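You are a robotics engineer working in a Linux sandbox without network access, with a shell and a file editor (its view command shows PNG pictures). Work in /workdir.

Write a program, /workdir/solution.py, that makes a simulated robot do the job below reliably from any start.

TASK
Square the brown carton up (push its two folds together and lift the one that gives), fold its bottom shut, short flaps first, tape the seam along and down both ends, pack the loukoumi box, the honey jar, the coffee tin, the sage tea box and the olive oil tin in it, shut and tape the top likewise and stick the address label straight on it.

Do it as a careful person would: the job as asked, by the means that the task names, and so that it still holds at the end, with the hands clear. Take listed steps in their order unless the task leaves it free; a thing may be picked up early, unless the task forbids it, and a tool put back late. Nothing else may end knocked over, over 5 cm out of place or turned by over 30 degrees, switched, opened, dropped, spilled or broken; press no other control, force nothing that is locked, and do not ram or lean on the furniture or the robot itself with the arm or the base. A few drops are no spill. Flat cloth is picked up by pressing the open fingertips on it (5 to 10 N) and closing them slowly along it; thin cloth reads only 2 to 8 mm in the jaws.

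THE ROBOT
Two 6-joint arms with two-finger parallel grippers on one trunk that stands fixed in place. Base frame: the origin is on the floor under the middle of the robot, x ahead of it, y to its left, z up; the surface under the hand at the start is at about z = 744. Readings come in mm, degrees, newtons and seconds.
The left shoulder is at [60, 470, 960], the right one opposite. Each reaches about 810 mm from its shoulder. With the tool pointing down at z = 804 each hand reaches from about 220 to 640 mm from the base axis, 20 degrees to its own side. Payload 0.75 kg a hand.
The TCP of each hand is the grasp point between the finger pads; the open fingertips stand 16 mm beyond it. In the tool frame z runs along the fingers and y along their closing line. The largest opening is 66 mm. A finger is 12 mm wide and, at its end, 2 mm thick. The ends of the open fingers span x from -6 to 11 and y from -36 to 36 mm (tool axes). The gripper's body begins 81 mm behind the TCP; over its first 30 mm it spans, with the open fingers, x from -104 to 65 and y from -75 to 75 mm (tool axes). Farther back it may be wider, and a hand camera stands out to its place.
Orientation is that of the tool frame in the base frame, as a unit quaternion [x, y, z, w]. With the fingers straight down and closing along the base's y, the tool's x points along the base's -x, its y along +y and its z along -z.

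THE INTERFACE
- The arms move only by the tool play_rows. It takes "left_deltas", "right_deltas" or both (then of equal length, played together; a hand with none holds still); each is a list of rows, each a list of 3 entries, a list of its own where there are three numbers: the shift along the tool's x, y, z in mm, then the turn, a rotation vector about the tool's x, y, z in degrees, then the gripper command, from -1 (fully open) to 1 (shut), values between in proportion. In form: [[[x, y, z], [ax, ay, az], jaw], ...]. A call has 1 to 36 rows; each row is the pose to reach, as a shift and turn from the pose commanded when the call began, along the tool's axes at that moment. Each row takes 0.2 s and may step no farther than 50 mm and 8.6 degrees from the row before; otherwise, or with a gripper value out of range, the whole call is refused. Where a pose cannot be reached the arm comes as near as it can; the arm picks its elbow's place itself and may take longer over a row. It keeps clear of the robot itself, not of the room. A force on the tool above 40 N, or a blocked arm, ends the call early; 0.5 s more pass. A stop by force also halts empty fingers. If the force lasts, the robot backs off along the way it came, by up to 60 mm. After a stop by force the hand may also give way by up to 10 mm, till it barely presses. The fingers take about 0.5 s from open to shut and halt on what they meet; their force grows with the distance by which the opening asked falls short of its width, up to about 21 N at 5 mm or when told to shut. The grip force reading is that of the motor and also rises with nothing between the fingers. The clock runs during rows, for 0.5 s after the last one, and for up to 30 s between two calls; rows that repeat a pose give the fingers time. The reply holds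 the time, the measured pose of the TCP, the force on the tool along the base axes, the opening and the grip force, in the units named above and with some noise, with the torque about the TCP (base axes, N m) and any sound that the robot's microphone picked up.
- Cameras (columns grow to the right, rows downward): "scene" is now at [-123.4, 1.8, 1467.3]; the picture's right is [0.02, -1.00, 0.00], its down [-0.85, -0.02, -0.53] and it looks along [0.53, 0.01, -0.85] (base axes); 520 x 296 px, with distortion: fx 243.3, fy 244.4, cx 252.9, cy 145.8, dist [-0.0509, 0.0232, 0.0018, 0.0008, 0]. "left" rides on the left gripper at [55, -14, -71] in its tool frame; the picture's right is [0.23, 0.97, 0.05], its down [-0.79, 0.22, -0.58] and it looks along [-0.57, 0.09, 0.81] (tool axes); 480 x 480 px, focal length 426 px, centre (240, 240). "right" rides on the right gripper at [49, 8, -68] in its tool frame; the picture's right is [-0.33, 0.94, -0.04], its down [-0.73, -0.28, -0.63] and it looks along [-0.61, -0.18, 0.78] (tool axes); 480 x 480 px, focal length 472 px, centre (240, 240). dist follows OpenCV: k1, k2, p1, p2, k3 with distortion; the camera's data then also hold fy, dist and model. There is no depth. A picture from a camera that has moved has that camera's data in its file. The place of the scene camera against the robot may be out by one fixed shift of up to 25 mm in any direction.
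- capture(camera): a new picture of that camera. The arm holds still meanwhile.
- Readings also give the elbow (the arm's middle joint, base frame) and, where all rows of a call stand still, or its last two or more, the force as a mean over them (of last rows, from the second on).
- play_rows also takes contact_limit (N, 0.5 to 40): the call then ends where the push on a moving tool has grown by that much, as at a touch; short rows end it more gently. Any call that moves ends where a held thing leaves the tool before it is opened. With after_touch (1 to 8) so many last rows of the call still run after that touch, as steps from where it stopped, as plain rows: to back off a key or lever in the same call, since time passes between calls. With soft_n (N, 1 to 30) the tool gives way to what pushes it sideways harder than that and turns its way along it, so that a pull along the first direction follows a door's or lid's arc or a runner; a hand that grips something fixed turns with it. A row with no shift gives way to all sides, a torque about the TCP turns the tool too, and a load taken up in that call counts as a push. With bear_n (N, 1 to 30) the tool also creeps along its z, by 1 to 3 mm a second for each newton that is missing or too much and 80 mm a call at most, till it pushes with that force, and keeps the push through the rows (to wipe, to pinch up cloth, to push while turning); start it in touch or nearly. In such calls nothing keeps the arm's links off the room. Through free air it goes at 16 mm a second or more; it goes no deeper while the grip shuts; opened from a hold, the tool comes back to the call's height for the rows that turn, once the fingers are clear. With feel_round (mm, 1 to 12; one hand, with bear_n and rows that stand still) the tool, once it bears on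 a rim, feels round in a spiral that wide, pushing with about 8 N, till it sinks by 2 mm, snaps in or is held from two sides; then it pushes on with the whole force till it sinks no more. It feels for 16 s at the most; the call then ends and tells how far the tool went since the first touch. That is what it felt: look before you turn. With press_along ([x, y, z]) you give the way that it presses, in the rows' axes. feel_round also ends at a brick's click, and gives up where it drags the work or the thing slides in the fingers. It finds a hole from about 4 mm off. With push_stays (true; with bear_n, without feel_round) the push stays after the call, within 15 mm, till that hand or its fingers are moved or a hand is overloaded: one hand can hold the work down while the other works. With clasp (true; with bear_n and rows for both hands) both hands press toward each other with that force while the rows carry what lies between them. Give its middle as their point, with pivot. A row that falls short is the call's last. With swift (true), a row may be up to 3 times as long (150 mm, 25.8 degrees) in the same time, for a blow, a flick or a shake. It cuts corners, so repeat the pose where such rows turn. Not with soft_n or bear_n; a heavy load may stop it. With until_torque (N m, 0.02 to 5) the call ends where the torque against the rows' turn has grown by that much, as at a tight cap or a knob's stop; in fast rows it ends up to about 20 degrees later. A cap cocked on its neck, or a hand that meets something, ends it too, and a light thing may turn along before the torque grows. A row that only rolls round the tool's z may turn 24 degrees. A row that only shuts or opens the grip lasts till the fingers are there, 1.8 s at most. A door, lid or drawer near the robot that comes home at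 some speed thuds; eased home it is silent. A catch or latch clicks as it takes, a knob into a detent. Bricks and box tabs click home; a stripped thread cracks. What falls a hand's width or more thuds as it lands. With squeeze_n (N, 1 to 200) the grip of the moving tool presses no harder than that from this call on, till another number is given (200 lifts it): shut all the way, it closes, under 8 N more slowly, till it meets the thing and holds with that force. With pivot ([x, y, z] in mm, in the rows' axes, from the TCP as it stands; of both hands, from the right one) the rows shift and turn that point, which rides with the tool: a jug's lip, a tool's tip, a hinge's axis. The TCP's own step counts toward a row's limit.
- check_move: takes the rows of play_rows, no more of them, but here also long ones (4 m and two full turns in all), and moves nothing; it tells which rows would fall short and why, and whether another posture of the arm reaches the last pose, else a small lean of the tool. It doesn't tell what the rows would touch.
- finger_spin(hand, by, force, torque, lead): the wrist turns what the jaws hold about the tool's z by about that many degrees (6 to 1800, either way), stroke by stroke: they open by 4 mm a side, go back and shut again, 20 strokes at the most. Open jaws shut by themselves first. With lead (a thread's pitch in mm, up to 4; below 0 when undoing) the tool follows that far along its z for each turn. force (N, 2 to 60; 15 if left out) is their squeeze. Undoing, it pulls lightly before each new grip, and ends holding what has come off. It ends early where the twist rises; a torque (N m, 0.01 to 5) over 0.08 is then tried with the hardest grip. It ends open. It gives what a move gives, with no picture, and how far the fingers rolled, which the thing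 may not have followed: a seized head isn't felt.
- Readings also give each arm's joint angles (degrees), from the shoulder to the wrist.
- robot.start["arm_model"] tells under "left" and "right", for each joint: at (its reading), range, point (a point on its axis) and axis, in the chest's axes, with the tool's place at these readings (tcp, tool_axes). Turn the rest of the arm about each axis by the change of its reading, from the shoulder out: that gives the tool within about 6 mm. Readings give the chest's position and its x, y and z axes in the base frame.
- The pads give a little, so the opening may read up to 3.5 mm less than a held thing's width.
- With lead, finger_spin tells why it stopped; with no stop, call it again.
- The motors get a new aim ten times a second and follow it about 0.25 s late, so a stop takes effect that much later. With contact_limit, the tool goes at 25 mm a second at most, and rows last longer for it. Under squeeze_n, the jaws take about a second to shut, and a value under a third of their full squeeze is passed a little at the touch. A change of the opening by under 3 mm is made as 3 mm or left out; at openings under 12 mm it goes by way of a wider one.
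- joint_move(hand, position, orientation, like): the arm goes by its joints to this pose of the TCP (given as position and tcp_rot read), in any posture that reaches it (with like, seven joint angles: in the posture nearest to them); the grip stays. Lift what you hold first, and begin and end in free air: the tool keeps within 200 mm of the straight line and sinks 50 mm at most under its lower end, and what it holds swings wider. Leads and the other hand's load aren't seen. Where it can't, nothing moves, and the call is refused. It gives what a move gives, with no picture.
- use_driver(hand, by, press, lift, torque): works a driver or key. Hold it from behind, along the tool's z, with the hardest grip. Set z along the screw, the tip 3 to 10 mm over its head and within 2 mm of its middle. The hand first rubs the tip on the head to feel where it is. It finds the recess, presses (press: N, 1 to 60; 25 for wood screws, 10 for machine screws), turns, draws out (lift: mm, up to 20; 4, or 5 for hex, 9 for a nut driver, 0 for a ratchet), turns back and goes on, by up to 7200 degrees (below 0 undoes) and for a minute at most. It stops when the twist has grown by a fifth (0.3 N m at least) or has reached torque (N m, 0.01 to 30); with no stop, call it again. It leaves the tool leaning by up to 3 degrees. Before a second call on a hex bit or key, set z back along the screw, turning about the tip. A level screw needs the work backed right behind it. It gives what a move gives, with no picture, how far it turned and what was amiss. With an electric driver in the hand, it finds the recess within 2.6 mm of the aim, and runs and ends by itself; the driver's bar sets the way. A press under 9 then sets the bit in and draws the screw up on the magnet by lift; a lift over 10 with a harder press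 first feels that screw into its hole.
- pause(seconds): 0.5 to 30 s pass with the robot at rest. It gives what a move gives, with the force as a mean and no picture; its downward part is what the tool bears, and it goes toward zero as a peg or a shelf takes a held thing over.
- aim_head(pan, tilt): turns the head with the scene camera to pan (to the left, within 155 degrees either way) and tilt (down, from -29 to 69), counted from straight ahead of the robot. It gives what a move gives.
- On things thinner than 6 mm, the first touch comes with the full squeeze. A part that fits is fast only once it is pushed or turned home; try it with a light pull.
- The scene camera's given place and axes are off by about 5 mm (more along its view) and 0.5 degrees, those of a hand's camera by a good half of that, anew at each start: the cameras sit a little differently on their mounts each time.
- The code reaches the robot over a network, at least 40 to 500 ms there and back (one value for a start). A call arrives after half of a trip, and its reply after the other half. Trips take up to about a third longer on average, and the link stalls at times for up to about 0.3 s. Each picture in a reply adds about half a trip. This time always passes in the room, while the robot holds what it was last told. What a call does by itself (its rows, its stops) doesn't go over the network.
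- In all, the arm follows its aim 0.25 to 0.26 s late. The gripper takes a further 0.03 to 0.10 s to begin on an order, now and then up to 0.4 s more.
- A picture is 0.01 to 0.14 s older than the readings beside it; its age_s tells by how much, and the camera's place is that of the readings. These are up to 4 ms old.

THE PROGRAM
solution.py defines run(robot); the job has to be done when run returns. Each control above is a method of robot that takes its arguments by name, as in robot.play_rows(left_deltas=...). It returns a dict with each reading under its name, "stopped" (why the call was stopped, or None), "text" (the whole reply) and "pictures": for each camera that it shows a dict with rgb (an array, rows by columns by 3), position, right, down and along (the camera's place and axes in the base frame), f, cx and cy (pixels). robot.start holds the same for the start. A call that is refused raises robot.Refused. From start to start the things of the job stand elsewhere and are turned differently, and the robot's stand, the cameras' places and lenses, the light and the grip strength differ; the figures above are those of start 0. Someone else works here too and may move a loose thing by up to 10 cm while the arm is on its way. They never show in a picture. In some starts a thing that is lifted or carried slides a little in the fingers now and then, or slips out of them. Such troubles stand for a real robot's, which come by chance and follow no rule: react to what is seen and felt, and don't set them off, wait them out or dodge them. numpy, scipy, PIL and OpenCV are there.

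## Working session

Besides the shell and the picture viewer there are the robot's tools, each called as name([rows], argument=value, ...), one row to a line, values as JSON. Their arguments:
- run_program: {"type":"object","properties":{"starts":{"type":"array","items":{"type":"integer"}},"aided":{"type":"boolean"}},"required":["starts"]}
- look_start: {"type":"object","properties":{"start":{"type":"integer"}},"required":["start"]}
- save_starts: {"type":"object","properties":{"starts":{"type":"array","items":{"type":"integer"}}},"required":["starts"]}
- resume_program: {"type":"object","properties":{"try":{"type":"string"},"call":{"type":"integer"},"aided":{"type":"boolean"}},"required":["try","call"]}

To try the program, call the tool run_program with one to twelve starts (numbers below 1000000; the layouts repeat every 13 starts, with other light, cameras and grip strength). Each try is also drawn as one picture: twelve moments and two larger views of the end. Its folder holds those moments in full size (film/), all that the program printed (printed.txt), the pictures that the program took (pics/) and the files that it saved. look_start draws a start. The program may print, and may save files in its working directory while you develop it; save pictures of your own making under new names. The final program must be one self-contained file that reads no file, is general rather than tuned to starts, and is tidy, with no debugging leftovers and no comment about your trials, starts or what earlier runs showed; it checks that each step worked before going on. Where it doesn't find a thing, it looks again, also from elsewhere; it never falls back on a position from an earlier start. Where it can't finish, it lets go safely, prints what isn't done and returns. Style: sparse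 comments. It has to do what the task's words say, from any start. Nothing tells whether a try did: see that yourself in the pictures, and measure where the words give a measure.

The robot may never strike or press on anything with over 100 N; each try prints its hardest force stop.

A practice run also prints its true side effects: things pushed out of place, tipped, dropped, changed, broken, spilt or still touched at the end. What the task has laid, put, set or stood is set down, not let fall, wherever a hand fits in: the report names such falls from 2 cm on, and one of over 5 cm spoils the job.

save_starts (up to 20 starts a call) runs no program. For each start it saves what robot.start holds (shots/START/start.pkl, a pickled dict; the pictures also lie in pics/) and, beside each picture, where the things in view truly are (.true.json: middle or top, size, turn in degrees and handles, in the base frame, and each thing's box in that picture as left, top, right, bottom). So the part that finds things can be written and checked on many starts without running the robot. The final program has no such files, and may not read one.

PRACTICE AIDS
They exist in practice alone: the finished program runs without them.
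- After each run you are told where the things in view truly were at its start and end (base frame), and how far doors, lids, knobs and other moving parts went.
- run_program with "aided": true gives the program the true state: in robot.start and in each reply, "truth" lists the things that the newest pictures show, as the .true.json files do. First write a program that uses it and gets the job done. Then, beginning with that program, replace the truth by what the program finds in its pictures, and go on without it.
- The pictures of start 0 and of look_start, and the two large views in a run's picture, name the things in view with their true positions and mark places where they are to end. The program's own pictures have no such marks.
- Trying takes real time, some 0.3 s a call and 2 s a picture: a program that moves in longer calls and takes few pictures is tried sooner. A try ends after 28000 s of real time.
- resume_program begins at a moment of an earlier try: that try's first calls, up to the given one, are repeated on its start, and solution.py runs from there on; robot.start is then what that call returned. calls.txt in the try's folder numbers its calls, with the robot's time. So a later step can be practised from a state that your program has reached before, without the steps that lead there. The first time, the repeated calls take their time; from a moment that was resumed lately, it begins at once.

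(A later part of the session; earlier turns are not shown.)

```bash
cd /workdir && cat src/plan.py src/carton.py src/turn.py
```

```text
# ---------------------------------------------------------------- planning

class Box:
    def __init__(self, p, R, size, touch=0.0):
        """touch: how far up from their tips the fingers may meet it."""
        self.p, self.R, self.half, self.touch = np.asarray(p, float), R, np.asarray(size, float) / 2, touch


def touched(boxes, depth=15.0):
    return [Box(b.p, b.R, 2 * b.half, depth) for b in boxes]


def distance(p, boxes):
    return min((norm(np.maximum(np.abs((p - b.p) @ b.R) - b.half, 0)) for b in boxes), default=1e3)


PLATFORM = Box((-150, 0, 730), np.eye(3), (600, 1400, 200))
FINGER_LEVELS = vec(1, 8, 16, 25, 36, 48, 61, 78)
PALM = [(x, y, -86, 14) for x in (-10, 10) for y in (-62, -38, -13, 13, 38, 62)] + \
       [(x, y, z, 17) for x, z in ((-91, -112), (-72, -120)) for y in (-9, 9)] + \
       [(-48, 0, -125, 14), (-10, 0, -116, 32), (0, 0, -155, 36), (0, 0, -200, 30)]


def hand_balls(arm, width):
    """Balls that fill the hand and its load: tool-frame centre, radius and distance from the fingertips."""
    balls = []
    for h in FINGER_LEVELS:
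        r, wide = min(1 + 0.15 * h, 10), 22 if h > 70 else 6 + 0.35 * h
        balls += [(2 + x * (wide - r), y * (width / 2 + 0.1 * min(h, 61) + r), TIP - h, r, h)
                  for x in (-1, 1) for y in (-1, 1)]
    lens = arm.mount[0] - 11 * arm.mount[1][:, 2]
    rest = PALM + [(*lens, 15), (lens[0] - 20, lens[1], -86, 8)] + list(arm.held)
    return np.array(balls + [(*b, 999) for b in rest])


def arm_balls(arm, q, width):
    balls = hand_balls(arm, width)
    elbow, wrist, p, R = chain(arm.name, q)
    t = np.linspace(0.12, 1, 8)[:, None]
    elbow, wrist = elbow[..., None, :], wrist[..., None, :]
    centres = np.concatenate([p[..., None, :] + balls[:, :3] @ np.swapaxes(R, -1, -2), wrist + t * (elbow - wrist),
                              elbow + t[:6:2] * (shoulder(arm.name) - elbow)], -2)
    return centres + arm.trim[6:9], np.r_[balls[:, 3], [30] * 7, [45] * 4], np.r_[balls[:, 4], [999] * 11]


def leaning(tilt, toward, roll=0):
    """Tool axes: fingers tilted from straight down toward a heading, camera below them when not rolled."""
    return turn_z(toward) @ turn_y(180 - tilt) @ turn_z(roll)


def back(way, by, up=0.0, jaw=None):
    return Way(way.p - by * way.R[:, 2] + up * Z, way.R, jaw)


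class Planner(Rig):
    def __init__(self, robot):
        super().__init__(robot)
        self.table, self.room = None, {}
        self.random = np.random.default_rng(0)

    def other(self, arm):
        return self.left if arm is self.right else self.right

    def clearance(self, arm, q, boxes=(), width=None, mate=None):
        """The least gap between the arm at the postures q and the room, these boxes and the other arm."""
        c, r, level = arm_balls(arm, q, arm.width if width is None else width)
        c = c.astype(np.float32)
        gap = (c[..., 2] - r - self.table)[..., level > 30].min(-1)
        for b in [PLATFORM, *self.room.values(), *boxes]:
            d = np.abs((c - b.p.astype(np.float32)) @ b.R.astype(np.float32)) - b.half.astype(np.float32)
            out = np.maximum(d, 0)
            d = np.sqrt(np.einsum("...i,...i", out, out)) - r
            gap = np.minimum(gap, d[..., level > b.touch].min(-1))
        if mate is not False:
            other = self.other(arm)
            mate_q, mate_width = mate or (other.aim_q, other.width)
            k, s, _ = arm_balls(other, mate_q, mate_width)
            c, r, k, s = c[..., 8:, :], r[8:], k[..., 8:, :].astype(np.float32), s[8:]
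            d = (c * c).sum(-1)[..., None] + (k * k).sum(-1)[..., None, :] - 2 * c @ np.swapaxes(k, -1, -2)
            gap = np.minimum(gap, ((np.sqrt(np.abs(d)) - s).min(-1) - r).min(-1) - 12)
        return gap

    def choose(self, arm, options, boxes=(), width=None, costs=0.0, room=15.0, least=2.0, mate=None, here=False):
        """The best of several paths of equal length, and its postures.

        boxes may hold one list for each waypoint; with here, the path goes on from the arm's present posture."""
        expect(options, f"no place for the {arm.name} hand")
        p, R = np.array([[w.p for w in o] for o in options]), np.array([[w.R for w in o] for o in options])
        q = postures(arm.name, p - arm.trim[6:9], R)
        run = np.concatenate([np.broadcast_to(arm.aim_q, q[:, :, :1].shape), q], 2)
        steps = np.abs(np.diff(run, axis=2)).max(-1)
        slack, bent, elbow = margin(q - arm.trim[:6]).min(-1), np.abs(q[..., 4]).min(-1), q[..., 2].min(-1)
        score = 0.5 * np.minimum(slack - 10, 0) + 0.3 * np.minimum(bent - 25, 0) + 0.3 * np.minimum(elbow - 50, 0)
        score -= costs + 0.01 * steps.sum(-1) + 0.01 * np.abs(q[..., 3]).max(-1)
        score[(slack < 2.5) | (bent < 8) | (steps[..., 0 if here else 1:].max(-1, initial=0) > 75)] = -np.inf
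        order = np.argsort(-score, axis=None)
        score, q = score.ravel(), q.reshape(-1, *q.shape[2:])
        order, best, nearest = order[np.isfinite(score[order])], (-np.inf, None), -np.inf
        for first in range(0, len(order), 40):
            batch = order[first:first + 40]
            if score[batch[0]] <= best[0]:
                break
            if len(boxes) and isinstance(boxes[0], list):
                mates = [mate and (np.atleast_2d(mate[0])[min(k, len(np.atleast_2d(mate[0])) - 1)], mate[1])
                         for k in range(len(boxes))]
                gap = np.min([self.clearance(arm, q[batch, k], b, width, mates[k]) for k, b in enumerate(boxes)], 0)
            else:
                gap = self.clearance(arm, q[batch], boxes, width, mate).min(-1)
            total = np.where(gap >= least, score[batch] + np.minimum(gap - room, 0), -np.inf)
            nearest = max(nearest, gap.max())
            if total.max() > best[0]:
                best = total.max(), batch[total.argmax()], gap[total.argmax()]
        if best[1] is None:
            raise Trouble(f"no room for the {arm.name} hand ({nearest:.0f} mm)")
        self.rating = best[0], best[2]
        return options[best[1] % len(options)], q[best[1]]

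    def route(self, arm, goal, boxes, width):
        """Postures that lead to the goal without a collision."""
        start = arm.aim_q
        ends = self.clearance(arm, np.array([start, goal]), boxes, width)

        def filled(corners):
            legs = [np.linspace(a, b, int(np.abs(b - a) @ vec(.6, .6, .5, .2, .25, .15)) + 2)[1:]
                    for a, b in zip(corners, corners[1:])]
            return np.vstack([start, *legs])

        def passable(path, room):
            if np.abs(np.diff(path[:, 3]))[np.abs(path[1:, 4]) < 10].sum() > 25:
                return False
            k = np.arange(len(path))
            need = np.minimum(room, np.minimum(ends[0] - 2 + 1.5 * k, ends[1] - 2 + 1.5 * k[::-1]))
            return all((self.clearance(arm, path[part], boxes, width) >= need[part]).all()
                       for part in (k[2::6], k[k % 6 != 2]))

        for room in (25.0, 12.0):
            tries = [[start, goal]]
            for n in range(500):
                size = self.random.uniform(0.2, 1.5)
                shift = size * (self.random.normal(size=6) * vec(15, 15, 18, 25, 30, 25) + vec(-6, -18, 0, 0, 0, 0))
                shares = ([0.5], [0.1, 0.9], [0.15], [0.85], [0.0, 1.0])[n % 5]
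                vias = [start + (goal - start) * np.clip(t + 0.2 * self.random.normal(size=6), 0, 1) + shift
                        for t in shares]
                tries.append([start, *np.clip(vias, LIMITS[:, 0] + 8, LIMITS[:, 1] - 8), goal])
            tries.sort(key=lambda c: np.linalg.norm(np.diff(c, axis=0) * vec(2, 2, 2, 1, 1, .6), axis=1).sum())
            for corners in tries:
                if passable(filled(corners), room):
                    return corners
        raise Trouble(f"no free way for the {arm.name} arm")

    def travel(self, arm, goal, boxes=(), jaw=None, pace=1.0):
        """Goes to a posture by the joints, around what is in the way."""
        self.resume(arm)
        jaw = arm.aim.jaw if jaw is None else jaw
        corners = self.route(arm, goal, boxes, max(arm.width, 33 * (1 - jaw)))
        rows = [(arm.aim, arm.aim_q, arm.trail, arm.sent)]
        for a, b in zip(corners, corners[1:]):
            _, _, p, R = chain(arm.name, np.linspace(a, b, 21))
            turn = max(norm(logm(u.T @ v)) for u, v in zip(R, R[1:]))
            n = max(20 * np.linalg.norm(np.diff(p, axis=0), axis=1).max() / 35, 20 * turn / 5.8, np.abs(b - a).max() / 9)
            for q in np.linspace(a, b, int(n / pace) + 2)[1:]:
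                _, _, p, R = chain(arm.name, q)
                way = Way(p + arm.trim[6:9], R, jaw)
                trail = np.clip(rows[-1][2] + (q - rows[-1][1]) / 0.15, -1, 1)
                rows.append((way, q, trail, arm.command(q, way, trail)))
        self.play({arm: rows}, {})
        if np.abs(arm.true_q - goal).max() > 30 or norm(arm.p - arm.aim.p) > 8 or norm(logm(arm.R.T @ arm.aim.R)) > 2.5:
            self.jump(arm, arm.aim.p, arm.aim.R, goal)
        arm.learn(0.5)

    def approach(self, arm, options, boxes=(), jaw=None, **how):
        """Chooses a path and goes to its beginning; gives the rest of it."""
        ways, q = self.choose(arm, options, boxes, None if jaw is None else 33 * (1 - jaw), **how)
        self.travel(arm, q[0], boxes[0] if len(boxes) and isinstance(boxes[0], list) else boxes, jaw)
        return ways[1:]

    def start_both(self, plans, boxes, jaw):
        """Brings both hands to the beginnings of their paths; gives the rest of these."""
        for arm, (_, q) in plans.items():
            if self.clearance(arm, q[0]) < min(15, self.clearance(arm, q[0], mate=False)) and arm is self.left:
                self.park(self.right, boxes)
            self.travel(arm, q[0], boxes, jaw)
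        return {arm: ways[1:] for arm, (ways, _) in plans.items()}

    def park(self, arm, boxes=(), jaw=None):
        self.approach(arm, [[Way(vec(330, 480 * arm.side, 1040), DOWN)]], boxes, jaw)

    def peek(self, arm, eye, target, boxes=()):
        """A picture of the target from about this place."""
        options, costs = [], []
        inward = unit((shoulder(arm.name) - eye) * [1, 1, 0])
        for shift in (0, 40, 80, 130, 200):
            for rise in (0, 50, -50):
                at = eye + shift * inward + rise * Z
                for roll in range(0, 360, 20):
                    R = frame(target - at, x=vec(.3, .9, .1)) @ turn_z(roll) @ arm.mount[1].T
                    options.append([Way(at - R @ arm.mount[0], R)])
                    costs.append(0.15 * (shift + abs(rise)))
        self.approach(arm, options, boxes, None if arm.held else OPEN, costs=np.array(costs), room=35, least=15)
        return self.look(arm)


# ---------------------------------------------------------------- the carton

LONG, SHORT, FLAP, BOARD = 240.0, 160.0, 81.0, 4.0
FRONT, RIGHT, BACK, LEFT = range(4)
HEAD, FOOT = -1, 1


class Carton:
    """p is the front wall's middle; the axes run to the right, from head to foot and toward the back wall.

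    The head is the end that is being worked on: first the bottom, then the top."""

    def __init__(self, p, R, opening, flaps=None):
        self.p, self.R, self.opening = np.asarray(p, float), R, opening
        self.flaps = dict(flaps or {(wall, end): 0.0 for wall in range(4) for end in (HEAD, FOOT)})

    def but(self, flaps=None, opening=None):
        return Carton(self.p, self.R, self.opening if opening is None else opening, {**self.flaps, **(flaps or {})})

    def moved(self, middle, turn=np.eye(3)):
        return Carton(middle + turn @ (self.p - self.middle), turn @ self.R, self.opening, self.flaps)

    def half_turned(self):
        """The same carton, with its walls named from the other side."""
        return Carton(self.p + SHORT * self.across, self.R * [-1, 1, -1], self.opening,
                      {((wall + 2) % 4, end): f for (wall, end), f in self.flaps.items()})

    def upended(self):
        """The same carton, with its other end named the head."""
        return Carton(self.p + SHORT * self.across, self.R * [1, -1, -1], 180 - self.opening,
                      {((2 - wall) % 4, -end): f for (wall, end), f in self.flaps.items()})

    @property
    def yaw(self):
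        return heading(self.R[:, 0])

    @property
    def stand(self):
        """The height of its middle when it stands on its foot."""
        return 52.5 if self.flaps[FRONT, FOOT] > 45 else 131.5

    @property
    def across(self):
        return self.R @ vec(cosd(self.opening), 0, sind(self.opening))

    @property
    def middle(self):
        return self.p + SHORT / 2 * self.across

    def wall(self, wall):
        """The middle of a wall's inner face, the way along it, its outward normal, its length and its height."""
        a, d = self.R[:, 0], self.across
        along = (a, d, -a, -d)[wall]
        p = self.middle + (-SHORT * d, LONG * a, SHORT * d, -LONG * a)[wall] / 2
        return p, along, np.cross(self.R[:, 1], along), (LONG, SHORT)[wall % 2], (101.0, 93.0)[wall % 2]

    def flap(self, wall, end, angle=None):
        """The middle of a flap's crease, the way along the crease, the way to its edge and its outward normal."""
        p, along, out, _, height = self.wall(wall)
        f, up = self.flaps[wall, end] if angle is None else angle, end * self.R[:, 1]
        return p + BOARD / 2 * out + height / 2 * up, along, up * cosd(f) - out * sind(f), out * cosd(f) + up * sind(f)

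    def boards(self):
        boards = {}
        for wall in range(4):
            p, along, out, length, height = self.wall(wall)
            boards[wall] = Box(p + BOARD / 2 * out, np.column_stack([along, self.R[:, 1], out]), (length, height, BOARD))
            for end in (HEAD, FOOT):
                p, along, way, out = self.flap(wall, end)
                boards[wall, end] = Box(p + FLAP / 2 * way, np.column_stack([along, way, out]),
                                        (length - 8, FLAP, BOARD))
        return boards

    def boxes(self, *touch, depth=15.0):
        return [Box(b.p, b.R, 2 * b.half, depth * (key in touch)) for key, b in self.boards().items()]


class Thing:
    """p is its middle; its length lies along yaw."""

    def __init__(self, name, p, yaw, size):
        self.name, self.p, self.yaw, self.size = name, np.asarray(p, float), yaw, np.asarray(size, float)
        self.round = name in ("honey jar", "coffee tin")

    def at(self, p, yaw):
        return Thing(self.name, p, yaw, self.size)

    def box(self):
        return Box(self.p, turn_z(self.yaw), self.size * (vec(.9, .9, 1) if self.round else 1))


# ---------------------------------------------------------------- moving the carton

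class Handling(Sight):
    def stand_up(self, spot, yaw):
        """Takes the lying carton by its upper flap and stands it on its foot."""
        c, arm = self.carton, self.right
        crease, along, way, out = c.flap(BACK, HEAD)
        start, goal = c.middle, vec(*spot[:2], self.table + c.stand - 1)

        def turn(t):
            return turn_z(t * wrap(yaw - c.yaw)) @ rot(c.R[:, 0], -90 * t)

        def carried(w, t, high=True):
            at = start + t * (goal - start)
            return Way((vec(*at[:2], self.table + 170) if high else at) + turn(t) @ (w.p - start), turn(t) @ w.R)

        options, costs = [], []
        for s, slant, flip in product((0, 25, -25), range(-10, 61, 10), (1, -1)):
            w = tip_at(crease + s * along + 45 * way, frame(rot(Z, slant) @ -way, y=flip * out))
            down = carried(w, 1, False)
            options.append([back(w, 75), back(w, 35), w, *[carried(w, t) for t in np.linspace(0, 1, 7)], down, back(down, 75)])
            costs.append(0.05 * abs(s) + 0.03 * abs(slant - 25))
        ways = self.approach(arm, options, [c.boxes()] + [[]] * 11, OPEN, costs=np.array(costs))
        self.move(arm, *ways[:2], step=12)
        self.jaws(arm, SHUT, 4)
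        self.move(arm, *ways[2:-2], step=14, turn=4)
        self.move(arm, ways[-2], step=7)
        self.jaws(arm, jaw_for(40))
        self.move(arm, ways[-1])
        self.carton = c.moved(goal + Z, turn(1))
        self.see_carton()

    def lay_over(self):
        """Clasps the end walls with the fingertips and lays the carton on its side, its foot toward the robot."""
        c = self.carton
        a, n, turn = c.R[:, 0], c.R[:, 2], rot(c.R[:, 0], -90)
        steps = [(0, 40, 145, 0), (0, 12, 131.5, 0), (0, 0, 131.5, 0), (0, 0, 131.5, 11),
                 *[(t, 0, 172, 11) for t in np.linspace(0, 1, 5)], (1, 0, 83, 11), (1, 0, 84, 0), (1, 40, 110, 0)]

        def way(arm, roll, t, out, height, push):
            inward, M = -c.wall(LEFT if arm is self.left else RIGHT)[2], rot(a, -90 * t)
            R = rot(np.cross(Z, inward), 5) @ M @ leaning(90, heading(inward), roll)
            at = vec(*c.middle[:2], self.table + height) + M @ (-(124 + out) * inward - 48 * n + 18 * Z)
            return Way(at - R @ vec(2, 0, TIP), R, jaw_for(24), push * M @ inward)

        paths = {arm: self.approach(arm, [[way(arm, roll, *s) for s in steps] for roll in range(0, 360, 15)],
                                    [c.boxes()] + [[]] * (len(steps) - 1), jaw_for(24)) for arm in self.arms}
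        self.move_both(paths, step=8, turn=5)
        self.carton = c.moved(vec(*c.middle[:2], self.table + 84), turn).upended()
        self.see_carton()

    def plan_slide(self, hold, shift, by):
        """Paths on which the open hands clasp the carton by opposite walls or corners and move it."""
        c, plans, merit = self.carton, {}, 0.15 * abs(by) + 3 * len(hold)
        steps = [(0, 35, 65, 0), (0, 25, 0, 0), (0, 0, 0, 0), (0, 0, 0, 7), *[(t, 0, 0, 7) for t in np.linspace(0, 1, 5)],
                 (1, 0, 0, 7), (1, 0, 0, 0), (1, 25, 0, 0), (1, 35, 65, 0)]
        slants = ((0, 0), (0, 40), (-10, 20), (10, 20), (-22, 0), (22, 0)) if len(hold) == 2 else ((0, 0),)
        leans = [(tilt, roll, *slant) for tilt, roll, slant in product((3, 14, 25, 40, 55, 68), (0, 180), slants)]
        costs = np.array([0.1 * abs(skew) + 0.06 * follow for _, _, skew, follow in leans])
        stages = [c.moved(c.middle + t * shift, turn_z(t * by)) for t, *_ in steps]
        for arm, walls in zip(self.arms, (hold, [(wall + 2) % 4 for wall in hold])):
            outward = sum(c.wall(wall)[2] for wall in walls)
            edge = sum(c.wall(wall)[0] - c.middle for wall in walls) + BOARD * outward

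            def way(tilt, roll, skew, follow, t, out, up, push):
                M, skew = turn_z(t * by), skew + np.clip(by, -follow, follow) * (0.5 - t)
                inward, out = M @ unit(-outward), out + 6 * cosd(tilt) + max(0, 0.6 * (19 - tilt))
                at = c.middle + t * shift + M @ edge + 33 * (len(hold) - 1) * turn_z(-skew) @ inward - out * inward
                return tip_at(at + (up + 22 - 0.3 * tilt) * Z, leaning(tilt, heading(inward) + skew, roll), OPEN,
                              -push * M @ unit(edge))

            boxes = [stage.boxes(*walls, *product(walls, (HEAD, FOOT)), depth=65) for stage in stages]
            plans[arm] = self.choose(arm, [[way(*lean, *s) for s in steps] for lean in leans], boxes, 66, costs,
                                     room=8, mate=False)
            merit += self.rating[0]
        return merit, by, plans

    def slide(self, spot, by):
        """Moves the carton to the spot and turns it by as much of the angle as the hands can in one go."""
        c = self.carton
        shift = vec(*(spot - c.middle)[:2], 0)
        found = []
        holds = [[wall, (wall + 1) % 4][:n] for wall in range(4) for n in (1, 2)]
        for turn, hold in product(np.sign(by) * np.arange(min(abs(by), 90), min(abs(by), 10) - 0.1, -10), holds):
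            askew = wrap(heading(sum(c.wall(wall)[2] for wall in hold)) + turn / 2 - 112)
            if abs(askew) + abs(turn) / 2 < 30 + 20 * len(hold):
                with suppress(Trouble):
                    found.append(self.plan_slide(hold, shift, turn))
        expect(found, "no way to move the carton")
        _, turn, plans = max(found, key=lambda f: f[0] + 3 * (f[1] == by))
        self.move_both(self.start_both(plans, c.boxes(), OPEN), step=12)
        c = c.moved(c.middle + shift, turn_z(turn))
        self.carton = c.half_turned() if c.R[1, 0] > 0 else c
        return turn + wrap(self.see_carton().yaw - c.yaw, 180)

    def place(self, spot, by):
        """Turns the standing carton by this angle and brings it to the spot."""
        for _ in range(8):
            if abs(by) < 4 and norm((spot - self.carton.middle)[:2]) < 12:
                return
            by -= self.slide(spot, by)
        raise Trouble("the carton does not get to its place")
```

```bash
cd /workdir && cat src/pack.py src/shut.py src/tape.py src/label.py src/job.py
```

```text
# ---------------------------------------------------------------- packing

# Where each thing goes in the carton (along, across), and the heading and tilt with which the hand fits in.
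LAYOUT = {"loukoumi box": (20, 10, 124, 19), "honey jar": (-72, -39, 230, 33), "coffee tin": (8, -40, 232, 32),
          "sage tea box": (25, 36, 90, 27), "olive oil tin": (-57, 37, 123, 27)}


def grip(thing, tilt, toward):
    """The way down to a grip near the thing's top."""
    way = Way(thing.p + (thing.size[2] / 2 - 5 - 0.0022 * tilt ** 2) * Z, leaning(tilt, toward))
    return [back(way, 0, 75), back(way, 0, 35), way]


def carrying(thing, there, tilt, start, turn, height):
    """The path that takes a thing there, with its foot at this height between."""
    take, put = grip(thing, tilt, start), grip(there, tilt, start + turn)
    a, b = take[-1].p, put[-1].p
    level = a[2] + height - thing.p[2] + thing.size[2] / 2
    over = [Way(vec(*(a + t * (b - a))[:2], level), leaning(tilt, start + t * turn)) for t in np.linspace(0, 1, 7)]
    return take + over + put


class Packing(Handling):
    def carry(self, arm, thing, plan, width, gape):
        ways, q = plan
        self.travel(arm, q[0], self.carton.boxes() + [thing.box()], OPEN)
        self.move(arm, ways[1], step=10, free=True)
        self.move(arm, ways[2], step=10)
        self.grasp(arm, thing.name, width, 8, 10 if "box" in thing.name else 200)
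        self.move(arm, *ways[3:-3], step=20, free=True)
        self.move(arm, ways[-3], step=12, free=True)
        self.move(arm, *ways[-2:], step=9)
        self.jaws(arm, jaw_for(gape), squeeze_n=200)
        self.move(arm, ways[-2], ways[-3], ways[-4], step=14)

    def plan_packing(self, thing, mate=None):
        c, (s, n, toward, tilt) = self.carton, LAYOUT[thing.name]
        there = thing.at((*(c.middle + s * c.R[:, 0] + n * c.R[:, 2])[:2], self.table + 6 + thing.size[2] / 2), 0)
        options = [carrying(thing, there, tilt, start, (c.yaw + toward - start) % 360 - around, self.table + 205)
                   for start in thing.yaw + np.arange(0, 360, 20 if thing.round else 180) for around in (0, 360)]
        return self.choose(self.right, options, c.boxes(), min(66, thing.size[1] + 20), mate=mate, room=8, least=3)

    def handovers(self, thing):
        """Free places within both hands' reach from which the right hand can pack this thing."""
        spots, places = [], []
        for x, y in product(range(240, 560, 25), range(-150, 180, 25)):
            p = vec(x, y, thing.p[2] - 1)
            room = min(self.room_at(p), distance(p, self.carton.boxes()) - 45) - thing.size[0] / 2
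            if room > 8:
                spots.append((max(norm(p - shoulder(hand)) for hand in SIDE) - 2 * min(room, 45), *p))
        for (cost, *p), yaw in product(sorted(spots)[:40], range(0, 180, 180 if thing.round else 20)):
            with suppress(Trouble):
                self.plan_packing(thing.at(p, yaw), mate=False)
                places.append((thing.at(p, yaw), 0.03 * cost - self.rating[0]))
            if len(places) > (8 if thing.round else 30):
                break
        return places

    def bring_near(self, thing):
        boxes, places, plans = self.carton.boxes(), self.handovers(thing), []
        sides = [0] if thing.round or thing.size[0] > 57 else [0, 90]
        for arm, tilt, side in product(self.arms, (12, 28, 42, 56, 70), sides):
            skews = [0] if thing.round or side or thing.size[1] > 46 else [0, -20, 20]
            starts = list(product(thing.yaw + side + np.arange(0, 360, 15 if thing.round else 180), skews))
            ends = [(there, there.yaw + side + k, cost) for there, cost in places
                    for k in range(0, 360, 30 if thing.round else 180)]
            with suppress(Trouble):
                takes = [grip(thing, tilt, start + skew) for start, skew in starts]
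                costs = np.array([0.4 * abs(skew) for _, skew in starts])
                start = sum(starts[takes.index(self.choose(arm, takes, boxes, 66, costs, least=4, mate=False)[0])])
                merit = self.rating[0] - 0.1 * tilt - 0.05 * side
                paths = [carrying(thing, there, tilt, start, wrap(end - start), self.table + 100) for there, end, _ in ends]
                plan = self.choose(arm, paths, boxes, 66, np.array([e[2] for e in ends]), least=4, mate=False)
                plans.append((merit + self.rating[0], arm, plan, ends[paths.index(plan[0])][0], side))
        expect(plans, f"no way to fetch the {thing.name}")
        _, arm, plan, there, side = max(plans, key=lambda p: p[0])
        self.park(self.other(arm), boxes)
        self.carry(arm, thing, plan, thing.size[0 if side else 1], 66)
        self.things[thing.name] = there.at(there.p + Z, there.yaw)
        self.park(self.left, boxes)

    def pack(self, name):
        thing = self.see_thing(name)
        del self.room[name]
        try:
            plan = self.plan_packing(thing)
        except Trouble:
            self.bring_near(thing)
            thing = self.see_thing(name)
            del self.room[name]
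            plan = self.plan_packing(thing)
        self.carry(self.right, thing, plan, thing.size[1], thing.size[1] + 12)
        self.see_carton()

    def make_room(self):
        """Pushes the loukoumi box to the right end wall."""
        c, arm = self.carton, self.right

        def way(s, n, z, toward, tilt):
            at = vec(*(c.middle + s * c.R[:, 0] + n * c.R[:, 2])[:2], self.table + z)
            return tip_at(at, leaning(tilt, c.yaw + toward))

        ways = [way(-35, 2, 215, 30, 4), way(-35, 2, 26, 30, 4), way(-8, 2, 26, 25, 6), way(25, 0, 26, 5, 10),
                way(66, 0, 26, 0, 26), way(35, 0, 30, 0, 20), way(30, 0, 215, 0, 20)]
        self.move(arm, *self.approach(arm, [ways], c.boxes(), jaw_for(50), least=-5), step=9)
        self.see_carton()




# ---------------------------------------------------------------- shutting

def pliers(c, wall, flip, splay, angle, roll, gape, push, inset=48, rise=0, dip=8):
    """One finger lies on a short flap, inset from a long wall; as the hand rolls, the other draws that wall's flap in."""
    crease, _, way, out = c.flap(RIGHT, HEAD, angle)
    inward, outside = -c.R[:, 0], c.wall(wall)[2]
    at = crease + (80 - inset) * np.sign(c.across @ outside) * c.across + 45 * way + 2 * out + rise * Z
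    R = frame(inward, x=flip * Z)
    outer = np.sign(R[:, 1] @ outside)
    edge = unit(R @ vec(.35 * flip, splay * outer, 1))
    R = rot(np.cross(edge, inward), np.degrees(np.arccos(edge @ inward))) @ R
    R = rot(np.cross(Z, inward), dip) @ rot(np.cross(outside, Z), roll) @ R
    return Way(at - R @ vec(2 - 6 * flip, -outer * (gape / 2 + 2), TIP), R, jaw_for(gape), -push * Z)


class Shutting(Packing):
    def crease_short_flaps(self):
        c, to, paths, mate = self.carton, 100, {}, False
        angles = {wall: np.r_[c.flaps[wall, HEAD] - 25, np.linspace(c.flaps[wall, HEAD], to, 7)] for wall in (LEFT, RIGHT)}
        for arm, wall in zip(self.arms, angles):
            def on(angle, tilt, skew, roll):
                crease, _, way, out = c.flap(wall, HEAD, angle)
                R = leaning(tilt + max(0, 60 - angle) / 4, heading(-c.wall(wall)[2]) + skew, roll)
                return tip_at(crease + 58 * way + 3 * out, R, push=-max(0, angle - 20) / 20 * out)

            options = [[on(angle, *lean) for angle in angles[wall]]
                       for lean in product((30, 42, 55, 65), range(-45, 46, 15), range(0, 360, 45))]
            boxes = [c.but({(w, HEAD): f[max(k, 1)] for w, f in angles.items()}).boxes((wall, HEAD), depth=30)
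                     for k in range(8)]
            paths[arm] = self.choose(arm, options, boxes, 0, mate=mate, least=-3)
            mate = paths[arm][1], 0
        self.start_both(paths, c.boxes(), SHUT)
        self.move_both({arm: ways[1:] + ways[::-1] for arm, (ways, _) in paths.items()}, step=9)
        self.carton = c.but({(wall, HEAD): 54 for wall in angles})
        self.see_carton()

    def press_flap(self, wall, along, out, angles, push):
        """Plans for the left fingertips to come down on a flap."""
        c = self.carton

        def on(angle, R):
            crease, side, way, normal = c.flap(wall, HEAD, angle)
            return tip_at(crease + along * side + out * way + 2 * normal, R, SHUT,
                          -push * np.clip((angle - 50) / 48 if wall == LEFT else angle - 89, 0, 1) * Z)

        options = [[on(angle, leaning(tilt, c.yaw + skew, roll)) for angle in angles]
                   for tilt, skew, roll in product((35, 45, 55, 64), range(-45, 61, 15), range(0, 360, 45))]
        least = c.flaps[wall, HEAD]
        boxes = [c.but({(wall, HEAD): max(angle, least)}).boxes((wall, HEAD), depth=45) for angle in angles]
        swept = [c.but({(BACK if wall == LEFT else FRONT, HEAD): angle}).boards() for angle in (30, 60, 85)]
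        boxes[-1] += [boards[BACK if wall == LEFT else FRONT, HEAD] for boards in swept]
        return options, boxes

    def fold_long_flap(self, wall):
        """The left hand keeps down what is folded, the right one draws the flap in."""
        c, arm = self.carton, self.right
        angles = np.linspace(min(c.flaps[LEFT, HEAD], c.flaps[RIGHT, HEAD]) - 25, 98, 6)
        press = [(f, 10, 66, 12 * max(0, k - 2) / 3, 48, 0, 8 + 0.3 * (98 - f)) for k, f in enumerate(angles)]
        fold = [(98, *s) for s in ((50, 66, 14), (85, 66, 14), (88, 48, 14), (88, 32, 14), (88, 32, 14), (70, 32, 7, 58, 4),
                                   (45, 42, 5, 84, 10, 15), (20, 62, 5, 112, 13, 25), (0, 66, 10, 118, 8, 33))]
        kinds = list(product((1, -1), (0.4, 0.25, 0.1)))
        options = [[pliers(c, wall, *kind, *s) for s in press + fold] for kind in kinds]
        ways = self.approach(arm, [[back(ways[0], 55)] + ways for ways in options], [c.boxes()] + [[]] * 15, OPEN,
                             costs=np.array([10 * (0.4 - splay) for _, splay in kinds]))
        self.move(arm, ways[0], step=9, free=True)
        paths = {arm: ways[1:6]}
        if wall == BACK:
            paths[self.left] = self.approach(self.left, *self.press_flap(LEFT, 38, 45, angles, 11), SHUT, room=8, least=-3)
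        self.move_both(paths, step=8)
        self.spy()
        self.move(arm, *ways[6:], step=6, turn=5)
        self.spy()
        self.carton = c.but({(w, HEAD): 90 for w in (LEFT, RIGHT, wall)})

    def fold_long_flaps(self):
        arm = self.left
        self.fold_long_flap(BACK)
        self.move(arm, back(arm.aim, 0, 25), step=10)
        self.move(arm, *self.approach(arm, *self.press_flap(BACK, 80, 48, (55, 80, 90), 12), room=8, least=-3), step=8)
        self.move(self.right, back(self.right.aim, 0, 20), back(self.right.aim, 70, 20), step=14)
        self.fold_long_flap(FRONT)
        self.move_both({arm: [back(arm.aim, 0, 20), back(arm.aim, 20, 85)] for arm in self.arms}, step=12)
        self.carton = self.carton.but({(wall, HEAD): 86 if wall % 2 else 52 for wall in range(4)})
        self.see_carton()


# ---------------------------------------------------------------- taping

# In the gun's own axes: toward the nose, toward the roll's side and up, from the table under its middle.
HANDLE, ROLLER = vec(-92, -16.5, 29), vec(138, -52, 29)
GUN_BALLS = [(138, -52, 15, 14), (138, -52, 43, 14), (35, 8.5, 29, 56), (95, -30, 29, 30), (-40, -16.5, 29, 18)]


class Taping(Shutting):
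    def gun_path(self, inward):
        """From the gun's place up till it hangs from the jaws; it turns in them while its nose rests on the table."""
        home = self.things["red tape gun"]
        u, v, _ = turn_z(home.yaw).T
        at = vec(*home.p[:2], self.table) + turn_z(home.yaw) @ HANDLE
        near = inward * unit((shoulder("right") - at) * [1, 1, 0])
        return [Way(at + up * Z + share * near, frame(u * sind(tilt) - Z * cosd(tilt), y=v)) for up, share, tilt in
                ((85, 0, 45), (40, 0, 45), (0, 0, 45), (80, 0, 45), (156, 0, 45), (206, .4, 28), (246, 1, 0))]

    def take_gun(self):
        arm = self.right
        self.see_thing("red tape gun")
        lying = self.room.pop("red tape gun")
        inwards = vec(0, 50, 100, 160, -50)
        self.gun_ways, q = self.choose(arm, [self.gun_path(k) for k in inwards], self.carton.boxes(), 66, 0.02 * abs(inwards))
        self.travel(arm, q[0], self.carton.boxes() + [lying], OPEN)
        self.move(arm, self.gun_ways[1], step=12, free=True)
        self.move(arm, self.gun_ways[2], step=10)
        self.grasp(arm, "tape gun", 22, 5)
        arm.load, arm.load_at = 2.0, vec(-40, 16, 40)
        self.move(arm, *self.gun_ways[3:5], step=8)
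        arm.load, arm.load_at = 3.5, vec(0, 16, 125)
        self.move(arm, *self.gun_ways[5:], step=12)
        R = turn_y(5) @ np.column_stack([Z, Y, -X])
        self.gun = -R @ HANDLE, R
        self.see_gun()

    def gun_way(self, roller, lean, toward, push=NO_PUSH):
        """The roller at this place, its axis level, the handle leaning toward a heading."""
        p, R = self.gun
        go = turn_z(toward)[:, 0]
        axis = np.cross(Z, go)
        tool = rot(axis, lean) @ np.column_stack([-Z, -go, axis]) @ R.T
        self.right.push_at = p + R @ ROLLER
        return Way(roller - tool @ self.right.push_at, tool, push=push)

    def swing_gun(self, *goals):
        p, R = self.gun
        aim, ways = self.right.aim, []
        nose, _, axis = (aim.R @ R).T
        go = unit(np.cross(axis, Z))
        now = np.r_[aim.p + aim.R @ (p + R @ ROLLER), np.degrees(np.arctan2(-nose @ go, -nose[2])), heading(go)]
        for goal in goals:
            goal = np.r_[goal[0], goal[1], now[4] + wrap(goal[2] - now[4])]
            ways += [self.gun_way(g[:3], g[3], g[4]) for g in np.linspace(now, goal, 6)[1:]]
            now = goal
        self.move(self.right, *ways, step=18, turn=4, free=True)

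    def put_gun_back(self):
        arm, ways = self.right, self.gun_ways
        self.move(arm, ways[6], ways[5], back(ways[4], 0, 15), step=14, turn=4)
        arm.load, arm.load_at = 2.0, vec(-40, 16, 40)
        self.move(arm, ways[3], back(ways[2], 0, 2), step=8)
        arm.load, arm.push_at, self.gun = 0.0, np.zeros(3), None
        self.jaws(arm, OPEN)
        self.move(arm, back(ways[2], 0, 100))
        self.see_thing("red tape gun")

    def hold_seam(self):
        c, arm = self.carton, self.left
        at = c.middle + 55 * Z - 95 * c.R[:, 0]
        options = [[tip_at(at + up * Z, leaning(tilt, c.yaw + skew, roll), push=-push * Z)
                    for up, push in ((80, 0), (40, 0), (0, 4), (0, 12))]
                   for tilt, skew, roll in product((45, 60, 68), (0, 15, 25), (0, 180))]
        shut = c.but({(wall, HEAD): 90 for wall in range(4)})
        self.move(arm, *self.approach(arm, options, [c.boxes(), [], [], touched(shut.boxes(), 60)], OPEN, least=-2), step=8)
        self.carton = shut

    def lay_strip(self):
        """Tape from beyond the seam's middle to its right end and down that wall."""
        self.take_gun()
        self.hold_seam()
        c = self.see_carton()
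        a, top = c.R[:, 0], c.middle + 64.5 * Z
        self.swing_gun((top + 230 * a + 30 * Z, 30, c.yaw), (top - 40 * a + 35 * Z, 38, c.yaw))
        self.see_gun()

        def roll(*steps):
            self.move(self.right, *[self.gun_way(top + s * a + z * Z, lean, c.yaw, -down * Z - against * a)
                                    for s, z, lean, down, against in steps], step=6, turn=4)
            self.spy()

        roll((-40, 4, 38, 0, 0), (-40, 0, 38, 8, 0), (122, 0, 35, 8, 0))
        roll((128, -1, 52, 4, 1), (137, -6, 72, 1, 1), (139, -16, 80, 0, 0), (134, -14, 80, 0, 7), (134, -64, 80, 0, 7))
        roll((160, -64, 75, 0, 0), (175, -64, 30, 0, 0), (235, -45, 15, 0, 0))
        self.move(self.left, back(self.left.aim, 0, 15), back(self.left.aim, 40, 80))
        self.put_gun_back()
        self.see_carton()


# ---------------------------------------------------------------- the label

def pinch(at, along, dip, skew, flip):
    """The fingertips at this place on a label that runs on along a level direction, sloping down by dip."""
    return tip_at(at, rot(np.cross(Z, along), dip) @ turn_z(skew) @ frame(along, y=flip * Z))


class Labelling(Taping):
    def label_place(self, side):
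        return self.carton.middle + 39 * side * self.carton.R[:, 2] + 52.5 * Z

    def plan_laying(self, hold, mate=None):
        """The label's far end comes down first; also gives the side of the seam."""
        a, kinds = self.carton.R[:, 0], list(product((1, -1), (16, 22, 30)))
        options = [[pinch(self.label_place(side) + (57 - 96 * cosd(slope)) * a + (96 * sind(slope) + up) * Z, a, dip, *hold)
                    for slope, up in ((dip + 15, 50), (dip + 15, 18), (dip + 15, 0), (22, 0), (13, 0), (6, 0))]
                   for side, dip in kinds]
        ways, q = self.choose(self.left, options, touched(self.carton.boxes(), 30), 0,
                              np.array([0.2 * dip for _, dip in kinds]), mate=mate)
        return ways, q, kinds[options.index(ways)][0]

    def take_label(self):
        arm, c, label = self.left, self.carton, self.see_thing("address label")
        u = turn_z(wrap(label.yaw + 90, 180))[:, 0]
        at, kinds, costs = label.p - 40 * u, [], []
        for hold in product(range(-45, 31, 15), (1, -1)):
            with suppress(Trouble):
                self.plan_laying(hold, mate=False)
                kinds += [(dip, *hold) for dip in (12, 22, 32)]
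                costs += [0.05 * (dip + abs(hold[0])) - self.rating[0] for dip in (12, 22, 32)]
        options = [[pinch(at + s * u + z * Z, u, dip + more, *hold) for s, z, more in
                    ((-50, 50 * sind(dip), 0), (-25, 25 * sind(dip), 0), (0, 0, 0), (4, 25, 8), (25, 65, 15), (45, 130, 15))]
                   for dip, *hold in kinds]
        lying = self.room.pop(label.name)
        ways, q = self.choose(arm, options, c.boxes(), 30, np.array(costs), room=8, least=0)
        self.travel(arm, q[0], c.boxes() + [lying], jaw_for(30))
        self.move(arm, ways[1], step=10, free=True)
        self.move(arm, ways[2], step=8)
        self.jaws(arm, SHUT, 8)
        self.move(arm, *ways[3:], step=5)
        hold = kinds[options.index(ways)][1:]
        axes = pinch(at, X, 0, *hold).R.T
        arm.held = [(*(TIP * Z + axes @ vec(s, n, -s / 4)), 18) for s, n in product((20, 50, 80), (-22, 22))]
        return hold

    def lay_label(self, hold):
        left, right, c = self.left, self.right, self.carton
        a, boxes, balls, left.held = c.R[:, 0], c.boxes(), left.held, []
        ways, q, side = self.plan_laying(hold)
        left.held = balls
        self.travel(left, q[0], boxes, pace=0.6)
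        self.move(left, ways[1], step=8, free=True)
        self.spy()
        self.move(left, *ways[2:], step=4)
        left.held = []
        self.spy()

        def presses(R, *places):
            return [tip_at(self.label_place(side) + s * a + up * Z, R, push=-push * Z)
                    for s in places for up, push in ((14, 0), (0, 0), (0, 8), (0, 8), (0, 8), (0, 0), (14, 0))]

        leans = [leaning(tilt, c.yaw + 180, roll) for tilt, roll in product((0, 15, 30), (0, 180))]
        options = [[back(presses(R, 42)[0], 0, 50)] + presses(R, 42, 18) for R in leans]
        ways = self.approach(right, options, touched(boxes, 30), jaw_for(40), room=8)
        self.move(right, *ways[:-2], step=7)
        self.spy()
        self.move(left, *[back(left.aim, 0, 7, jaw_for(16))] * 4, back(left.aim, 60, 0), back(left.aim, 90, 70), step=7)
        self.spy()
        self.move(right, *ways[-2:], *presses(ways[0].R, -2, -20, -36, -50, 52), step=7)
        self.move(right, back(right.aim, 0, 70))
        self.spy()


class Job(Labelling):
    pass


class Rehearsal(Job):
    """Plans the steps without moving, to rate a place for the carton."""

    def __init__(self, job, carton):
        vars(self).update(vars(job), carton=carton, room=dict(job.room), things=dict(job.things), merit=0.0)
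        self.left, self.right = self.arms = copy(job.left), copy(job.right)
        for arm in self.arms:
            self.travel(arm, arm.solve(vec(330, 480 * arm.side, 1040), DOWN))

    def choose(self, *args, **how):
        plan = super().choose(*args, **how)
        self.merit = min(self.merit, self.rating[0])
        return plan

    def travel(self, arm, goal, boxes=(), jaw=None):
        _, _, p, R = chain(arm.name, goal)
        self.play({arm: [(Way(p + arm.trim[6:9], R, arm.aim.jaw if jaw is None else jaw), goal, arm.trail, (p, R))]}, {})

    def play(self, rows, options):
        for arm, r in rows.items():
            arm.aim, arm.aim_q, arm.trail, arm.sent = r[-1]
            arm.p, arm.R, arm.width = arm.aim.p, arm.aim.R, 33 * (1 - arm.aim.jaw)

    def grasp(self, arm, *args):
        self.jaws(arm, SHUT)

    def see_carton(self, *args, **how):
        return self.carton

    def see_thing(self, name):
        self.room[name] = self.things[name].box()
        return self.things[name]

    def see_gun(self):
        pass

    spy = see_gun
```

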